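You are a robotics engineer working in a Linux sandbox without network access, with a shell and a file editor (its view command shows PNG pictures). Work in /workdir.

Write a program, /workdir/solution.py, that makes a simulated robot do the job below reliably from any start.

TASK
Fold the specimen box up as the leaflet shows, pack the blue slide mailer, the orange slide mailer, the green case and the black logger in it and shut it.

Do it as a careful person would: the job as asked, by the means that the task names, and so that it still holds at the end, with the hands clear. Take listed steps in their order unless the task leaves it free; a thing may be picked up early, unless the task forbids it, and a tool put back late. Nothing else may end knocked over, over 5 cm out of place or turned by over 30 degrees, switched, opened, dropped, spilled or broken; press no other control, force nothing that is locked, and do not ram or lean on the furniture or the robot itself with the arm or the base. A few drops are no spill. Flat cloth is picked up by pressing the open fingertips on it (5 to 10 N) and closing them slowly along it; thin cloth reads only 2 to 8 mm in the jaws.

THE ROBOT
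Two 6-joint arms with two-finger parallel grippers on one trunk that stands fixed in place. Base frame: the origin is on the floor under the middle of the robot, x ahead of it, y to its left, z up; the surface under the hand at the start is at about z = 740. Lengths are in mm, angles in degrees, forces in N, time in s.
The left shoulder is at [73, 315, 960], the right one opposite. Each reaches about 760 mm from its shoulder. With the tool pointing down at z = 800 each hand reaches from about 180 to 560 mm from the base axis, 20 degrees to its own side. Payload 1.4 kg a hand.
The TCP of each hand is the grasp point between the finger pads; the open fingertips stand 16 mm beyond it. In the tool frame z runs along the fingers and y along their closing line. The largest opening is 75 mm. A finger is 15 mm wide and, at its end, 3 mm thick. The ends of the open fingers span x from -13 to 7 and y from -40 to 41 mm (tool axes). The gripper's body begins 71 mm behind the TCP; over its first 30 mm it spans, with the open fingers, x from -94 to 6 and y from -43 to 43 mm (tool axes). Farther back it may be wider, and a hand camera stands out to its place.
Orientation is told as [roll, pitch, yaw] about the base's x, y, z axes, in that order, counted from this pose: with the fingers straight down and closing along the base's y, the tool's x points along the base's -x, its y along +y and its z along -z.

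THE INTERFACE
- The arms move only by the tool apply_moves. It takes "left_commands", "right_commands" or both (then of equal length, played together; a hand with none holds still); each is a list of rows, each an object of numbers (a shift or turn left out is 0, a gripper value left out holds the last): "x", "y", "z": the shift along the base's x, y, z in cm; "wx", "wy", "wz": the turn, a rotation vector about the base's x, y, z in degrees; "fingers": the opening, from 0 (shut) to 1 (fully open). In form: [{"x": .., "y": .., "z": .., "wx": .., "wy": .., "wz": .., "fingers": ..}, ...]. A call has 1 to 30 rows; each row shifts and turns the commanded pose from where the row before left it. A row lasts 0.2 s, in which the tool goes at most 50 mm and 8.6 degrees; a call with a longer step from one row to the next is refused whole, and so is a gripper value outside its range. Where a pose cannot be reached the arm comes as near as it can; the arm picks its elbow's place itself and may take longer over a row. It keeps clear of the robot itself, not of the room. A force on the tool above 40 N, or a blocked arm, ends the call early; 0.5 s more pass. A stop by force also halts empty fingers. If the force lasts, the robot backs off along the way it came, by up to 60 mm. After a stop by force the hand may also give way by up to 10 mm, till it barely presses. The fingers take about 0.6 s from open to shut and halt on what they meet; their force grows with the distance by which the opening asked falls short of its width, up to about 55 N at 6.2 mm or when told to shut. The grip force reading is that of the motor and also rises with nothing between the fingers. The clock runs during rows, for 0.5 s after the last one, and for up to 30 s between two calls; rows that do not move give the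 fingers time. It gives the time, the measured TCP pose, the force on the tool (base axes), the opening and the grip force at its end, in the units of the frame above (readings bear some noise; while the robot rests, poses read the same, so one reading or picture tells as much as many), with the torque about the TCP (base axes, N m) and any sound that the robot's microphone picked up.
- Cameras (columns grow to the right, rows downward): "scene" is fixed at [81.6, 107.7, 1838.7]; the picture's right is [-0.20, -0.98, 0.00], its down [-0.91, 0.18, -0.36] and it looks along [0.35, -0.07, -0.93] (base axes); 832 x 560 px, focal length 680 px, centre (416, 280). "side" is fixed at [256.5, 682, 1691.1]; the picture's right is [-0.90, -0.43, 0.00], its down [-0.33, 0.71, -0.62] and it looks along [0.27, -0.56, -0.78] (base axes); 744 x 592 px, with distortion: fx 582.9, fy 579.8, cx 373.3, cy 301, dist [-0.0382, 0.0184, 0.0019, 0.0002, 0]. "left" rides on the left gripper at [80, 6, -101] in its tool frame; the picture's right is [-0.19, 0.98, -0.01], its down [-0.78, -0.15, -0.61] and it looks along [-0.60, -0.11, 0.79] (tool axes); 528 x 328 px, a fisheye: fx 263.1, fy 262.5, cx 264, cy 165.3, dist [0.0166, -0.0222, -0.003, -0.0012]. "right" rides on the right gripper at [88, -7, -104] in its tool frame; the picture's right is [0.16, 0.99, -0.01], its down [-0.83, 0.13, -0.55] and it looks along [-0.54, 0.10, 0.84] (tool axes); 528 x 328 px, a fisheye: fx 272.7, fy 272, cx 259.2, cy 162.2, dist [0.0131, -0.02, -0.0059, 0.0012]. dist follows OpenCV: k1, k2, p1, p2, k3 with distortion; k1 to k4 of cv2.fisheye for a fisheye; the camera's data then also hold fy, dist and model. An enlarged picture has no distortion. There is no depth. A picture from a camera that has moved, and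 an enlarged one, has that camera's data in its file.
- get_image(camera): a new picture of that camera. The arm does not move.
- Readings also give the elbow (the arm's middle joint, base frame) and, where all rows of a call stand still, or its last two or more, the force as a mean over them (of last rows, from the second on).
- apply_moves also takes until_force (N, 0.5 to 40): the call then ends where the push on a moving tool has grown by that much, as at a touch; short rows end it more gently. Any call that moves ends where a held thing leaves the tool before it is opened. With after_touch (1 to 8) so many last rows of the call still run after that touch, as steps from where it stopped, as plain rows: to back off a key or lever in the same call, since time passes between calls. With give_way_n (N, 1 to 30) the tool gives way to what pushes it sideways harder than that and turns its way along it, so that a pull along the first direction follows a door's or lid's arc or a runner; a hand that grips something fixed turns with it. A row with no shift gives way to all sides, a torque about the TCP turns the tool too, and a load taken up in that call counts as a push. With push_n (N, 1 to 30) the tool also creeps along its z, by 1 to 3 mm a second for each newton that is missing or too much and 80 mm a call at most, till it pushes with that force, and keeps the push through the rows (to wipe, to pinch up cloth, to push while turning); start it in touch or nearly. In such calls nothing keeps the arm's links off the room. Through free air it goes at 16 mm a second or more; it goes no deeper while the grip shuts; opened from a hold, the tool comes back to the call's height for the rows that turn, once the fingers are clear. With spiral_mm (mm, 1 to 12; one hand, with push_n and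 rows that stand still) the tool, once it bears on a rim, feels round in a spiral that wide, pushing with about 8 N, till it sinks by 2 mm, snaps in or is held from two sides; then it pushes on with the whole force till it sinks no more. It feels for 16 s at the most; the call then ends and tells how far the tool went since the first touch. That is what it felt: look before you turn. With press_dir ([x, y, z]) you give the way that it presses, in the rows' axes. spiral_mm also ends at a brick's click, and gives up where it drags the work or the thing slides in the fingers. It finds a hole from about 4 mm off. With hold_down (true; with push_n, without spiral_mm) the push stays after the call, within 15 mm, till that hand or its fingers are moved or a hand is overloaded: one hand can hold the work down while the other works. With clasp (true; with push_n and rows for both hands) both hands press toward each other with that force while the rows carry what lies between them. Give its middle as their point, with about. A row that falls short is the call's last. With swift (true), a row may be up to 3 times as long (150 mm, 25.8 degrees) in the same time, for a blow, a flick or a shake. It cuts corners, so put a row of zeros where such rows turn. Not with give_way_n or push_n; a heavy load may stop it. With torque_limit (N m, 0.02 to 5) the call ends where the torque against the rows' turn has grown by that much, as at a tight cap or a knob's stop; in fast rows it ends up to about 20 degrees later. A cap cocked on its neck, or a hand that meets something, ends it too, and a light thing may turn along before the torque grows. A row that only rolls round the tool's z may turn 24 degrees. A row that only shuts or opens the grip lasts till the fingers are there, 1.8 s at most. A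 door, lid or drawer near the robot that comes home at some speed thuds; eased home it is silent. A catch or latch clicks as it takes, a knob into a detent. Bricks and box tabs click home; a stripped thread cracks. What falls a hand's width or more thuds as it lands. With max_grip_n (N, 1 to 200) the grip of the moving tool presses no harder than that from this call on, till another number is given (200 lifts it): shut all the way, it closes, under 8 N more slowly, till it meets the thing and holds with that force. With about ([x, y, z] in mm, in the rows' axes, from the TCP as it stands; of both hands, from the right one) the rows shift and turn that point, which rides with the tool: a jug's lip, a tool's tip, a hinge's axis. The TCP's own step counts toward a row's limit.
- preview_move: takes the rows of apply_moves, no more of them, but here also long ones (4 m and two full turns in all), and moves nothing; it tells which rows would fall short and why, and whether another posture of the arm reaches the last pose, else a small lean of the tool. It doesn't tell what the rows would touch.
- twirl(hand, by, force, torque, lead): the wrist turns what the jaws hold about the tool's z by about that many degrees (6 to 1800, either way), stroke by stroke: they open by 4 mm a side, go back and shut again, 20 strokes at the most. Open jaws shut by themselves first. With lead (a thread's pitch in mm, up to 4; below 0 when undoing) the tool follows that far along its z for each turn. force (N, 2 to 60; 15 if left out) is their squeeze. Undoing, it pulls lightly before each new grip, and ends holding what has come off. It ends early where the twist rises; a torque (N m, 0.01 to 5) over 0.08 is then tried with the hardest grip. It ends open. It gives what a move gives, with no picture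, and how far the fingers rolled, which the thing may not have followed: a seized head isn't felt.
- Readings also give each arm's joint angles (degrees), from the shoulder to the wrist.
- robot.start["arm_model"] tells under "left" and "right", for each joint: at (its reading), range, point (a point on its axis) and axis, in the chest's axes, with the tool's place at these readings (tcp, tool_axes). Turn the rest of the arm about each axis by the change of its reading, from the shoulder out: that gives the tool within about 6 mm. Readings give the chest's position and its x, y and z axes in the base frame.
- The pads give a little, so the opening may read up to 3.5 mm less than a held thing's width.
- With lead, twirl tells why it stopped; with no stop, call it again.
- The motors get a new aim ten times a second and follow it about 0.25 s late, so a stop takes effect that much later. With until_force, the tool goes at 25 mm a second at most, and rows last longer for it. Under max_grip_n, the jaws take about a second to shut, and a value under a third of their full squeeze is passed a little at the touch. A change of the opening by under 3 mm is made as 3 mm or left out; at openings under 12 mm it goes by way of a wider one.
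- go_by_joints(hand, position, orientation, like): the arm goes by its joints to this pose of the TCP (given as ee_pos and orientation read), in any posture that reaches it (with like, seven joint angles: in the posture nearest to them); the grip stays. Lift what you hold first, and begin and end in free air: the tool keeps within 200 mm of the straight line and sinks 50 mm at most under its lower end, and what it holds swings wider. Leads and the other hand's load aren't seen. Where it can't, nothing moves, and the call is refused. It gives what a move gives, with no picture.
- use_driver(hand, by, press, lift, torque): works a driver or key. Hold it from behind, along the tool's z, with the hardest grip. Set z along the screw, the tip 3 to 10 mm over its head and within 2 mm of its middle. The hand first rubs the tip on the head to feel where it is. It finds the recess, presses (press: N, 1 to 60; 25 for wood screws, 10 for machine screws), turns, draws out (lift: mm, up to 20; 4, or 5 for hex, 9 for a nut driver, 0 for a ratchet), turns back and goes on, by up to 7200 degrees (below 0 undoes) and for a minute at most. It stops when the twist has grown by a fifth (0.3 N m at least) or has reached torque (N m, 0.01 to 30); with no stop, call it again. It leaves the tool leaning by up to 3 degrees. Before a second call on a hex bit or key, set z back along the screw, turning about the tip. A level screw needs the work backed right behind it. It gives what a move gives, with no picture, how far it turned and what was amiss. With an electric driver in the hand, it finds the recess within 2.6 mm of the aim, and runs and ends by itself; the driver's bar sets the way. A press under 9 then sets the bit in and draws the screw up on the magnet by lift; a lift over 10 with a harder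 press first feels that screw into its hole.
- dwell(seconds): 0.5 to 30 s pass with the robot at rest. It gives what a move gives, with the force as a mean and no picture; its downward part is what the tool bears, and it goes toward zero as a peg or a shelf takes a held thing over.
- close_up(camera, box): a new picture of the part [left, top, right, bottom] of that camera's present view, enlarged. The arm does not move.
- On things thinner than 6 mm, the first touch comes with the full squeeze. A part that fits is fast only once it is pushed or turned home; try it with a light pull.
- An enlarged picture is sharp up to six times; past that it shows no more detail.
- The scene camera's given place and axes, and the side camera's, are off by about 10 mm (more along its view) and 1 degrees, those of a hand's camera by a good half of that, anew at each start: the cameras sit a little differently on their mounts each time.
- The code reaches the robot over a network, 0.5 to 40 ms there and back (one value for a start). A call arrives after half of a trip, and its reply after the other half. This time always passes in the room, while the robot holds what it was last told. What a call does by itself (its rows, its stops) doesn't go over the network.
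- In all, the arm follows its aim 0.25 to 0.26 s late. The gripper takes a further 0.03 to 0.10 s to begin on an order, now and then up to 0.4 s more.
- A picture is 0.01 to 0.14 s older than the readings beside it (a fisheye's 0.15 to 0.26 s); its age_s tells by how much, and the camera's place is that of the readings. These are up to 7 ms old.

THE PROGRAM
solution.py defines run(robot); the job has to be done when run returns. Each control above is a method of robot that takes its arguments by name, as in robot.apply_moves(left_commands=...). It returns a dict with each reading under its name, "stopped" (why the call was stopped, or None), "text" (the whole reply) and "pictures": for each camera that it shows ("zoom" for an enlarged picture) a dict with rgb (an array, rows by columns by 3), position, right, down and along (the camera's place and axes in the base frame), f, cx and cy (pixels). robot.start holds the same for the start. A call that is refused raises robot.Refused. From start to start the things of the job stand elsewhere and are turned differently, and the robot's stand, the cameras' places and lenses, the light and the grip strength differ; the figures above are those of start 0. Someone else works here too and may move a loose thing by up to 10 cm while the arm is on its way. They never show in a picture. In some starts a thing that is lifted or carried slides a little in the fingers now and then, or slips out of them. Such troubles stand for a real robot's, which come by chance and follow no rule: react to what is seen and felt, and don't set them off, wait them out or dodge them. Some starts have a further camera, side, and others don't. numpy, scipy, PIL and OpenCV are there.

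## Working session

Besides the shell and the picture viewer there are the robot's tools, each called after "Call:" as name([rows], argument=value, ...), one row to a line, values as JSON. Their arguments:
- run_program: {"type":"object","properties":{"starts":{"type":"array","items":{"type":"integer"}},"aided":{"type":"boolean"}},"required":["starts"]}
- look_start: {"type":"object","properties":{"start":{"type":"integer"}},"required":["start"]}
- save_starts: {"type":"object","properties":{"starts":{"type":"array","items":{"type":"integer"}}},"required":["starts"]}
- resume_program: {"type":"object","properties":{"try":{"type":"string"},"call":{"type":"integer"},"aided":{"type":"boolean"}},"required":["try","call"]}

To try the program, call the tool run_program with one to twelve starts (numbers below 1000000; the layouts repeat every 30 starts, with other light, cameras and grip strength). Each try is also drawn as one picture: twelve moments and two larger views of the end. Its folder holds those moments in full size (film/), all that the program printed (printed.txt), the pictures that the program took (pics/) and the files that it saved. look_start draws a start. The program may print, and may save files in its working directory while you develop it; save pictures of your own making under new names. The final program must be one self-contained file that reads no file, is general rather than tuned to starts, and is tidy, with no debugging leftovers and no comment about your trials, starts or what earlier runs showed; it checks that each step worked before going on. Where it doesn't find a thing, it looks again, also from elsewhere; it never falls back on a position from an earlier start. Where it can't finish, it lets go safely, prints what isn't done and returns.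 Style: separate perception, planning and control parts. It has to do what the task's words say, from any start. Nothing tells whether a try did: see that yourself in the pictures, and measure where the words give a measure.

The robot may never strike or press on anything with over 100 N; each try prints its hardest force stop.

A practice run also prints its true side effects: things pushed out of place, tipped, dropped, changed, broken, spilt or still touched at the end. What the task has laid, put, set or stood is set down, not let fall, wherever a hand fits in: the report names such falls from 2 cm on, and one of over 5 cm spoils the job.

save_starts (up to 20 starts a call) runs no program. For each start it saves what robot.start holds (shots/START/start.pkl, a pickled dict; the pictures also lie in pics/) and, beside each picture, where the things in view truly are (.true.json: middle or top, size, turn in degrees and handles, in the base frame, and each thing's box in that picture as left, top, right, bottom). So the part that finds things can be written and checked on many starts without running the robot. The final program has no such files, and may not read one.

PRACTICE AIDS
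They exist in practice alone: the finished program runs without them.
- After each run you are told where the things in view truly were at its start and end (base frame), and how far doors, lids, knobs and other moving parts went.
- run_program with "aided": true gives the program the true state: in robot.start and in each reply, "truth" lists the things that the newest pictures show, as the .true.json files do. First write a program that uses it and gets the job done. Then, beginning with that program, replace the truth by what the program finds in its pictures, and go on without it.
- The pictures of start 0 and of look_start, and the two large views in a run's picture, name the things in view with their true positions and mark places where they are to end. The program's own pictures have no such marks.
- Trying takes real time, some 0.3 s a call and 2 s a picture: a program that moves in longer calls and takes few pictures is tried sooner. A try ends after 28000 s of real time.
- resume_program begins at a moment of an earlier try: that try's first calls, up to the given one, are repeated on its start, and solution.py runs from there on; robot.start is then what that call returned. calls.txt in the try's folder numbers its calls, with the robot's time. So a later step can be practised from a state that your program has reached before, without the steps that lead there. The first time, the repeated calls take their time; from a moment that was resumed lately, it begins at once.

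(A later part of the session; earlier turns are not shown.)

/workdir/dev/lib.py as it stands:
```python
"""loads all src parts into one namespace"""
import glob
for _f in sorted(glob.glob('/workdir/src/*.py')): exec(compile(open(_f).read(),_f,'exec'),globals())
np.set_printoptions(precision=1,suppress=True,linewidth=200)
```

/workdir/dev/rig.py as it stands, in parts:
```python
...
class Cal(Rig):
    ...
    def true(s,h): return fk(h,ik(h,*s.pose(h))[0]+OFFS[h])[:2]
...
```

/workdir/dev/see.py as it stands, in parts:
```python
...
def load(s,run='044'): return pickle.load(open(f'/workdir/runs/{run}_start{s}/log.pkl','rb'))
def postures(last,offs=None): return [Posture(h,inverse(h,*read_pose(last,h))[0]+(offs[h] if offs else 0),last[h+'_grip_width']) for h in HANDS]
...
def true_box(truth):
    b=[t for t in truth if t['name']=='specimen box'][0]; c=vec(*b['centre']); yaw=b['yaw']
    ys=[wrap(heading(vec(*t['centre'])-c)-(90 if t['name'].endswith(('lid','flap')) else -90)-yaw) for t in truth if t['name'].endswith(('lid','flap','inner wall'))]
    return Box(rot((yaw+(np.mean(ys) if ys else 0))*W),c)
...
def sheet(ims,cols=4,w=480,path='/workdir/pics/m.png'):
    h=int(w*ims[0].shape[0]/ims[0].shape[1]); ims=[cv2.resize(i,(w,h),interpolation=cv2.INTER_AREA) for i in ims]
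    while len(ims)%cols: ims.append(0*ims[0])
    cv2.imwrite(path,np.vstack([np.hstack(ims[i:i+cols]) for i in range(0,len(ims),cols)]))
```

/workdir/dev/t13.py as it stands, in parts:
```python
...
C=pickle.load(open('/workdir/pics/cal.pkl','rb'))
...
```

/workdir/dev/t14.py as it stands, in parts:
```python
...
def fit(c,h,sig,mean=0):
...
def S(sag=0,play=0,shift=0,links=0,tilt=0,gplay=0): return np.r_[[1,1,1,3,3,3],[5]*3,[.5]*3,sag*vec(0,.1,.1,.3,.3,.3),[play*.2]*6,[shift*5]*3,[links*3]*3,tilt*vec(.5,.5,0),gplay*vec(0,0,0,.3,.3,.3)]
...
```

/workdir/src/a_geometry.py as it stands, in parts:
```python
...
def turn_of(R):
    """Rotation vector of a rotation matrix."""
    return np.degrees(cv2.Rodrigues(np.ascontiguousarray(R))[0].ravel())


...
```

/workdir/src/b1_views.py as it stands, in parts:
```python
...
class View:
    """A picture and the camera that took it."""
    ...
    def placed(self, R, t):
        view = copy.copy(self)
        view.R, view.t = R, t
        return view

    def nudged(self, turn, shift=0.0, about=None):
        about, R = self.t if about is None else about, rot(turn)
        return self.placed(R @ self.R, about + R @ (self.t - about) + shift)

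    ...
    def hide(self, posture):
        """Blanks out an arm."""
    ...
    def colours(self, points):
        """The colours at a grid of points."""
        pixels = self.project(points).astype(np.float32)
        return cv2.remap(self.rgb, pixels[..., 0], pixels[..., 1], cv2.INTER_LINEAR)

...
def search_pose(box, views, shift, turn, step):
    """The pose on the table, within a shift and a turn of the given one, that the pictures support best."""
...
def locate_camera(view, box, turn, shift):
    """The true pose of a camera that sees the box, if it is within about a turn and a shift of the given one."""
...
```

```bash
cd /workdir/dev; cat > t15.py <<'E'
from t14 import *
for s,c in C.items():
    O=[fit(c,h,S(shift=2,sag=1,tilt=2)) for h in HANDS]
    print(s,*[np.r_[o[0][0],o[0][24:27],o[0][30:32],o[0][15:18]] for o in O])
O=[fit(c,h,S(shift=2,sag=1,tilt=2,play=1)) for c in C.values() for h in HANDS]; print(np.mean([o[2] for o in O]),np.vstack([o[1] for o in O]).std(0),np.mean([o[0][18:24] for o in O],0))
st=pickle.load(open('/workdir/shots/0/start.pkl','rb')); print(st['arm_model']['left'])
E
python3 t15.py
```

```text
0 [  0.41 -14.77   2.44   3.42  -0.09  -0.57   0.39   0.33   0.19] [ 0.44 -2.68  0.36 -1.14 -0.49 -0.76  0.2   0.03  0.07]
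1 [ 0.5  -2.27  2.05 -0.02 -0.15 -0.42  0.42  0.29  0.22] [-0.64 -3.28  0.06  0.32 -0.76 -0.47  0.15  0.09  0.09]
2 [-0.27 14.83  3.85 -2.6  -0.06 -0.64  0.36  0.25  0.18] [-0.59 -4.15 -0.83  0.98 -0.63 -0.48  0.22  0.09  0.06]
3 [ 0.34  1.57 -0.9  -1.34  0.08 -0.47  0.28  0.23  0.26] [ 0.55 -1.   -0.93  1.26 -0.39 -0.03  0.24  0.25  0.28]
5 [-0.07  7.73 -2.13  0.96  0.37 -0.36  0.27  0.08  0.14] [ 0.32  2.27 -1.48 -0.91 -0.42 -0.95  0.27  0.19  0.24]
7 [ 0.46 -3.62 -1.17 -1.5   0.23 -0.12  0.26  0.22  0.32] [ 0.42 13.32  0.56 -2.99 -0.56 -0.42  0.31  0.28  0.29]
8 [ 0.5   6.49  1.81  0.54  0.41 -0.89  0.37  0.14  0.21] [ 1.05 -7.55  2.56  0.62  0.03 -0.08  0.25  0.25  0.14]
12 [ -0.39 -14.09   3.67   0.76  -0.46  -0.26   0.51   0.16   0.13] [ 0.44 15.34  1.    1.68 -0.78 -0.21  0.09  0.23  0.17]
13 [  0.54 -10.69  -0.26   0.35  -0.12  -0.72   0.38   0.16   0.16] [ 0.43  1.76  1.85  0.35 -0.35 -0.44  0.25  0.15  0.16]
18 [ 0.47 14.55  1.26 -7.02  0.14 -0.55  0.44  0.23  0.34] [-0.03 11.   -0.45 -2.86 -0.68 -0.6   0.34  0.38  0.28]
21 [ 0.48 10.71 -0.14 -3.63 -0.11 -0.79  0.33  0.28  0.18] [ 1.02 17.62  0.67 -3.3  -0.82 -0.57  0.26  0.05  0.3 ]
23 [ 0.69 -1.67  1.15 -0.33  0.14 -0.99  0.36  0.24  0.25] [ 0.7   8.06 -0.92 -2.63 -0.15 -0.46  0.32  0.31  0.23]
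90.70406655481223 [0.34 0.34 0.31 0.27 0.32 0.3 ] [-0.11 -0.01 -0.   -0.05 -0.02 -0.04]
{'at': [-50.87, 23.88, 0.0, 82.15, 73.43, 90.35, -50.68], 'range': [[-148.0, 173.0], [-88.0, 118.0], [0.0, 0.0], [2.0, 175.0], [-88.0, 88.0], [2.0, 178.0], [-118.0, 118.0]], 'point': [[60.0, 300.0, -40.9], [72.6, 315.5, 0.0], [72.6, 315.5, 0.0], [140.1, 398.4, 241.4], [299.1, 593.9, 231.4], [324.5, 625.1, 157.7], [299.6, 594.9, 122.1]], 'axis': [[0.0, 0.0, -1.0], [-0.7757, 0.6311, 0.0], [0.0, 0.0, 0.0], [-0.7757, 0.6311, 0.0], [-0.7757, 0.6311, 0.0], [0.631, 0.7757, 0.0092], [-0.0011, -0.011, 0.9999]], 'slides': [False, False, False, False, False, False, False], 'tcp': [255.7, 596.2, -9.0], 'tool_axes': [[-1.0, -0.0034, -0.0012], [-0.0034, 0.9999, 0.011], [0.0011, 0.011, -0.9999]]}
```

```bash
cd /workdir
cd dev; cat > t16.py <<'E'
from see import *
out={}
for s in range(30):
    st=pickle.load(open(f'/workdir/shots/{s}/start.pkl','rb')); T=json.load(open(f'/workdir/shots/{s}/pics/000_scene.true.json'))['things']; tb=true_box(T)
    for c in('side','left','right'): T+=json.load(open(f'/workdir/shots/{s}/pics/000_{c}.true.json'))['things']
    v=View(st['pictures']['scene'])
    for P in postures(st): v.hide(P)
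    b=search_pose(tb,[v],36,3,4)[0]; v=v.nudged(turn_of(tb.R@b.R.T),tb.t-b.t,b.t); v=locate_camera(v,tb,1,12).views[0]
    it={t['name']:t for t in T if not t['name'].startswith('specimen')}
    out[s]=dict(R=v.R,t=v.t,tb=(tb.R,tb.t),items=it)
    print(s,[(n[:2],*map(int,t['size']),t['tilt']) for n,t in it.items()]) if s%3==0 or any(t['tilt'] for t in it.values()) or len(it)!=4 else 0
pickle.dump(out,open('/workdir/pics/starts.pkl','wb'))
E
python3 t16.py; cat >> see.py <<'E'
def start_view(s):
    st=pickle.load(open(f'/workdir/shots/{s}/start.pkl','rb')); o=pickle.load(open('/workdir/pics/starts.pkl','rb'))[s]
    v=View(st['pictures']['scene']).placed(o['R'],o['t'])
    for P in postures(st): v.hide(P)
    return v,Box(*o['tb']),o['items']
E
python3 - <<'E'
from see import *
ims=[]
for s in range(30):
    v,b,it=start_view(s); Y,X=np.meshgrid(np.arange(750,-600,-3.),np.arange(930,90,-3.)); im=v.colours(np.stack([X,Y,0*X+b.t[2]],-1))[...,::-1].astype(np.uint8).copy()
    for x in (200,395,600,800):
        for y in(-300,0,300): cv2.circle(im,((750-y)//3,(930-x)//3),2,(0,255,0),-1)
    cv2.putText(im,str(s),(5,20),0,.7,(0,255,255),2); ims.append(im)
sheet(ims,5,400)
E
```

```text
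0 [('bl', 79, 28, 17, 0), ('or', 79, 28, 17, 0), ('gr', 46, 34, 18, 0), ('bl', 54, 31, 17, 0)]
3 [('bl', 89, 32, 17, 0), ('or', 89, 32, 17, 0), ('gr', 46, 35, 19, 0), ('bl', 55, 32, 16, 0)]
6 [('bl', 84, 30, 19, 0), ('or', 84, 30, 19, 0), ('gr', 51, 38, 19, 0), ('bl', 57, 33, 17, 0)]
9 [('bl', 86, 31, 18, 0), ('or', 86, 31, 18, 0), ('gr', 48, 36, 19, 0), ('bl', 53, 30, 18, 0)]
12 [('bl', 83, 30, 19, 0), ('or', 83, 30, 19, 0), ('gr', 48, 36, 18, 0), ('bl', 60, 34, 18, 0)]
15 [('bl', 81, 29, 17, 0), ('or', 81, 29, 17, 0), ('gr', 52, 39, 17, 0), ('bl', 58, 33, 16, 0)]
18 [('bl', 88, 31, 19, 0), ('or', 88, 31, 19, 0), ('gr', 47, 35, 19, 0), ('bl', 57, 33, 17, 0)]
21 [('bl', 84, 30, 17, 0), ('or', 84, 30, 17, 0), ('gr', 49, 37, 19, 0), ('bl', 58, 33, 18, 0)]
24 [('bl', 81, 29, 17, 0), ('or', 81, 29, 17, 0), ('gr', 48, 36, 17, 0), ('bl', 60, 35, 18, 0)]
27 [('bl', 87, 31, 19, 0), ('or', 87, 31, 19, 0), ('gr', 48, 36, 18, 0), ('bl', 53, 30, 17, 0)]
```

View /workdir/pics/m.png

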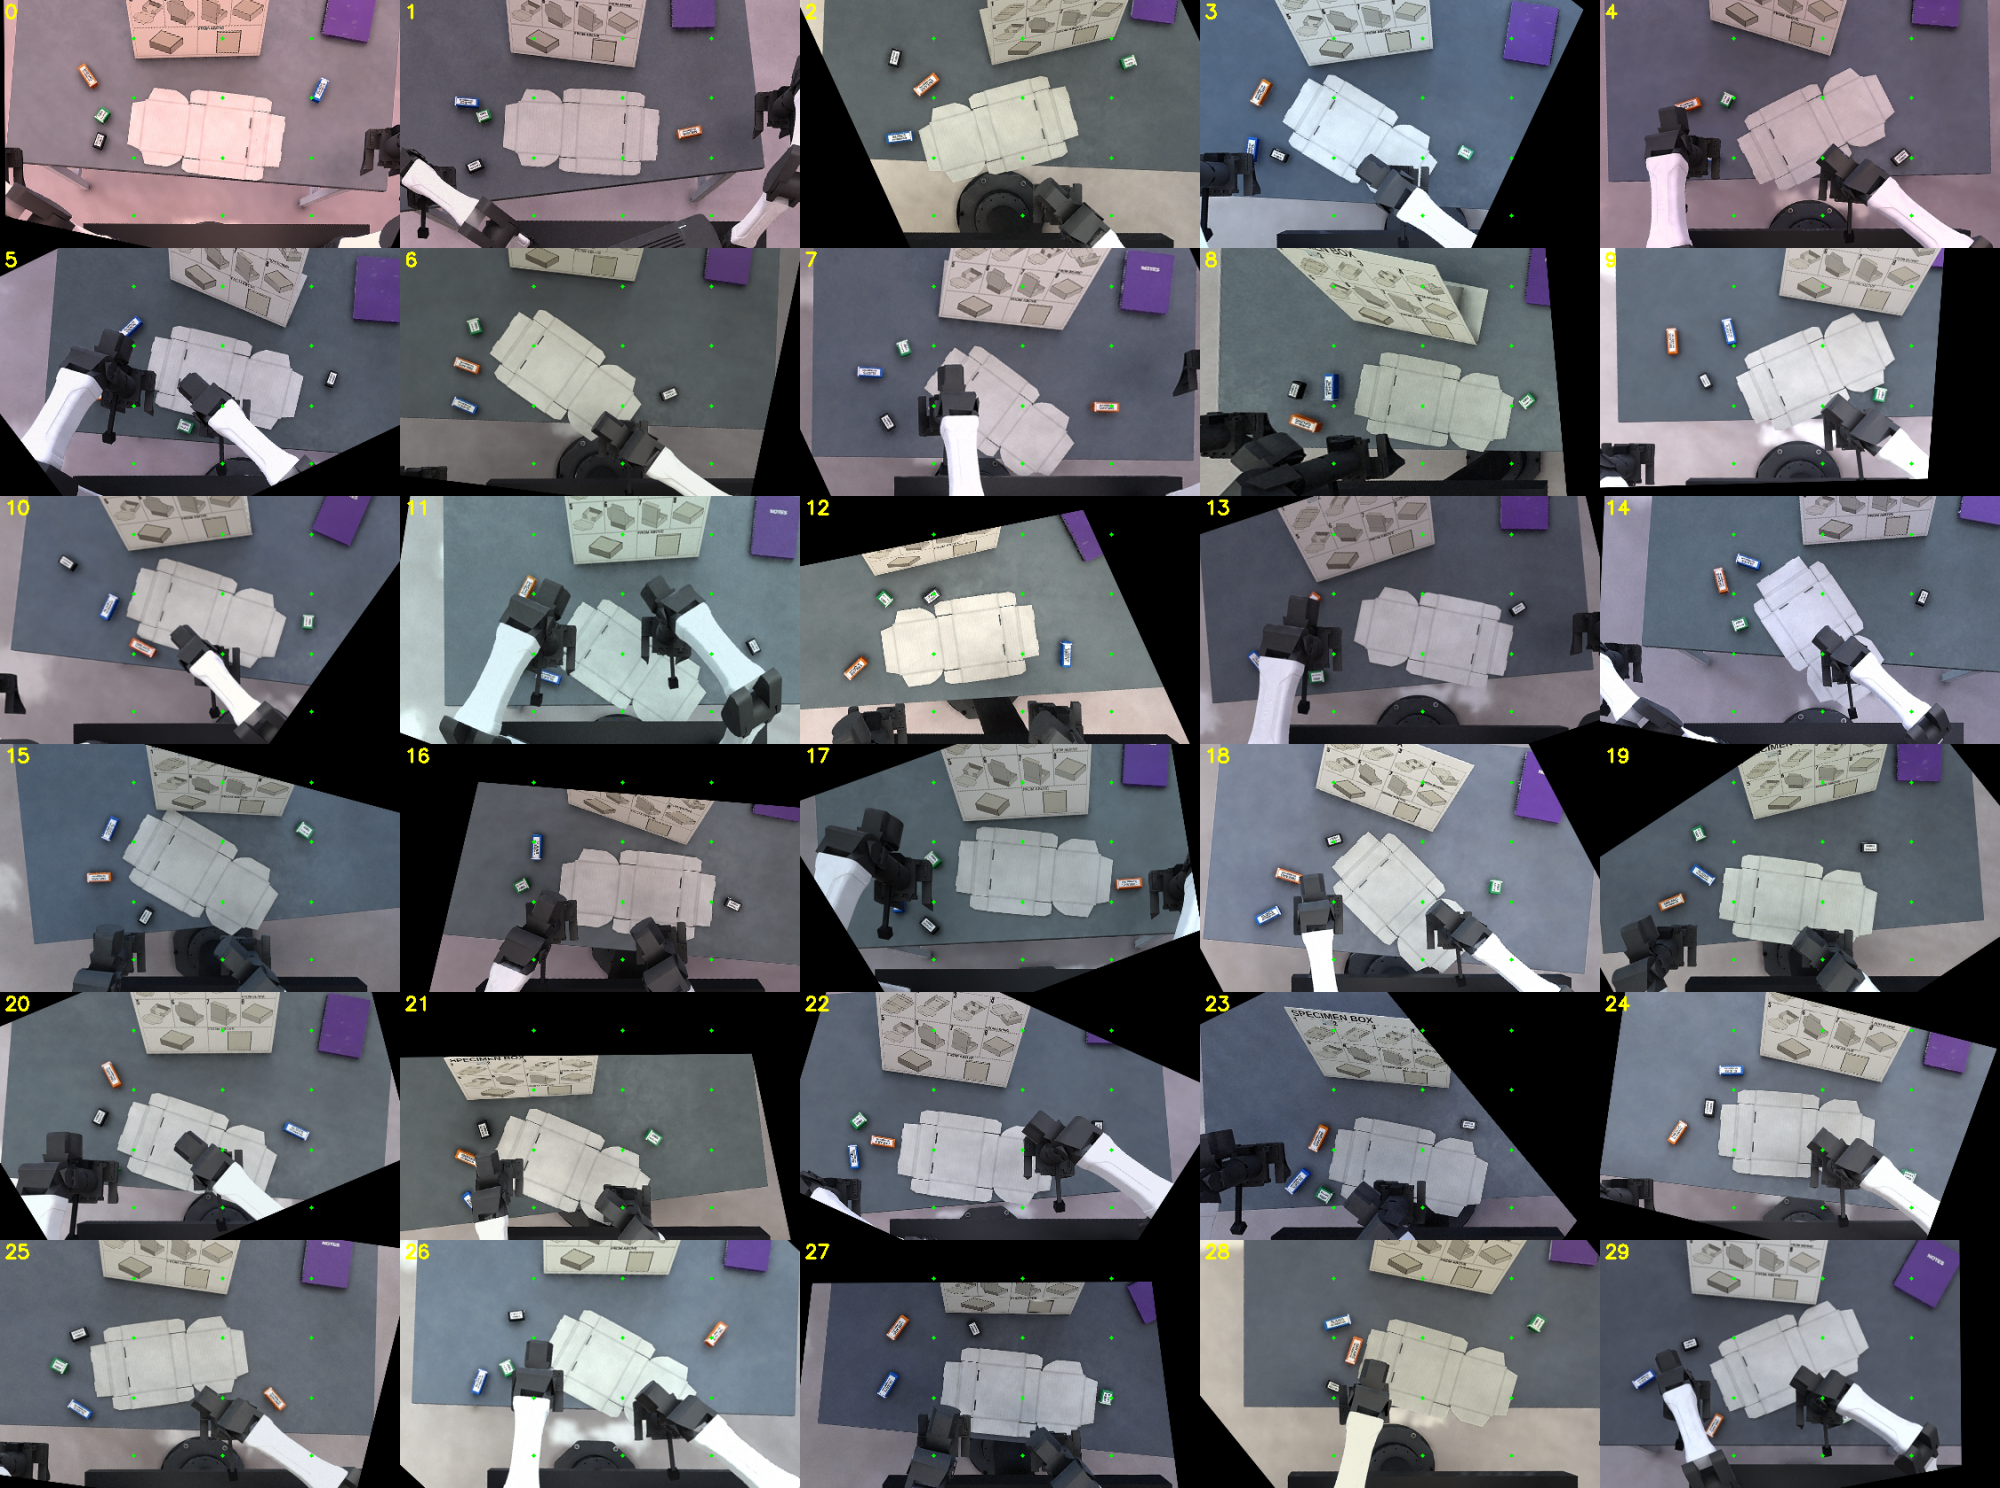

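```bash
cd /workdir && wc -l src/*.py dev/*.py
```

```text
Run022 (resume 020@10): walls+4 ears OK (call 92 = before raise_front, 112 = before roll_front). Lift got 15mm lag at 54deg (cause?). raise_front OK. roll_front FAILED: front wall went to 95 (stop), ears pushed to 120, inner wall landed on ears.
Roll failure analysis: with sides at 80 the front wall passes between them and levers ears in. Need sides >=86 (pinch to 146deg; ears bend back ~2.7deg/deg past 133; near wall needs blank yawed +20). Ridge crease folds first, inner stays ~14 until ridge is down. Keep >=8deg joint-limit margin (offsets).
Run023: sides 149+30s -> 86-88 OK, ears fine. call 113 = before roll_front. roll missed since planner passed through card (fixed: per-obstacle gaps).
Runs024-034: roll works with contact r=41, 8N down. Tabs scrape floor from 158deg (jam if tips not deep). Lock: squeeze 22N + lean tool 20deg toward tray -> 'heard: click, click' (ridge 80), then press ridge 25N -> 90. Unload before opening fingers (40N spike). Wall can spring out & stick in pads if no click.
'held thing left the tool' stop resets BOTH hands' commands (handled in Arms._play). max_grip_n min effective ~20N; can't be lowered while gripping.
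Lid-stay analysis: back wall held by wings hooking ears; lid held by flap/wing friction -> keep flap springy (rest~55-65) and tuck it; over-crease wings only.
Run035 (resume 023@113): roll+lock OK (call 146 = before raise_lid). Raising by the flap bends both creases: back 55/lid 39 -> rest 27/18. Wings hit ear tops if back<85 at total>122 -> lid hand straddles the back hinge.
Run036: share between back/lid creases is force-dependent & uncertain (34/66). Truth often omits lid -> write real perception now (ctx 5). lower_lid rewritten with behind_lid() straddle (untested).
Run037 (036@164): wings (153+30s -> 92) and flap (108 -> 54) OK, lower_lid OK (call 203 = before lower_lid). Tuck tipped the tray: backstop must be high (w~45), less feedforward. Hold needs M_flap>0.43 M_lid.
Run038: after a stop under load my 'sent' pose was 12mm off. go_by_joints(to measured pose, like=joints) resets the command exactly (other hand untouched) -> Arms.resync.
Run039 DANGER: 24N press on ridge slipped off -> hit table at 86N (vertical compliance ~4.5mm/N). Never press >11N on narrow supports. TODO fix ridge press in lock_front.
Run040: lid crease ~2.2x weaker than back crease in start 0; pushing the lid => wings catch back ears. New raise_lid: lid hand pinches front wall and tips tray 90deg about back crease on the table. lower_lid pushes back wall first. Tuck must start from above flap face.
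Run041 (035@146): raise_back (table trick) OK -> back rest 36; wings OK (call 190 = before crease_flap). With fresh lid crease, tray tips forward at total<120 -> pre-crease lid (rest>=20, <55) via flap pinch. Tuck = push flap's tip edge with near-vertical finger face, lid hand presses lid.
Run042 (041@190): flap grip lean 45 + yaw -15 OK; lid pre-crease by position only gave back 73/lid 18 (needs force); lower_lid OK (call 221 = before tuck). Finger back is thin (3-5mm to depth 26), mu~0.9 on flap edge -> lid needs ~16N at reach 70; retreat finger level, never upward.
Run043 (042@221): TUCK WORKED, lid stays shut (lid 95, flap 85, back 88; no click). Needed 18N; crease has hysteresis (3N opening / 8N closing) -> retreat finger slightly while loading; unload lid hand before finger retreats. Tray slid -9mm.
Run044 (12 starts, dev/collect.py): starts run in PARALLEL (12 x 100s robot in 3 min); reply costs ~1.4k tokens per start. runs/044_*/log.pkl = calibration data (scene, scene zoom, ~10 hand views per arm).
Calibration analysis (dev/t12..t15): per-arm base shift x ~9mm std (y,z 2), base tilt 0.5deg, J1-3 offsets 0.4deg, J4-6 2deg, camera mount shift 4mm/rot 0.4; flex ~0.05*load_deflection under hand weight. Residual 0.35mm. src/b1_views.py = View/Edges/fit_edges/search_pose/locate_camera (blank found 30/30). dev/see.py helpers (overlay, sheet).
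   273 src/a_geometry.py
   238 src/b1_views.py
   159 src/c_clearance.py
    78 src/d_grips.py
   200 src/e_control.py
    78 src/f_hands.py
   328 src/g_folding.py
    27 dev/cal0.py
    33 dev/coll.py
    34 dev/collect.py
    12 dev/d1.py
    15 dev/d2.py
    81 dev/dry.py
    35 dev/e016.py
    30 dev/e017.py
    64 dev/fit0.py
    15 dev/fitcoll.py
    19 dev/grip.py
    78 dev/harness.py
    50 dev/kin.py
     4 dev/lib.py
    11 dev/mont.py
    15 dev/rect.py
   107 dev/rig.py
    27 dev/see.py
     7 dev/t1.py
    27 dev/t10.py
    11 dev/t11.py
    16 dev/t12.py
    27 dev/t13.py
    22 dev/t14.py
     6 dev/t15.py
    12 dev/t16.py
    16 dev/t2.py
    18 dev/t3.py
    31 dev/t4.py
    20 dev/t5.py
    26 dev/t6.py
    26 dev/t7.py
    22 dev/t8.py
    19 dev/t9.py
    17 dev/top.py
    20 dev/util.py
  2354 total
```

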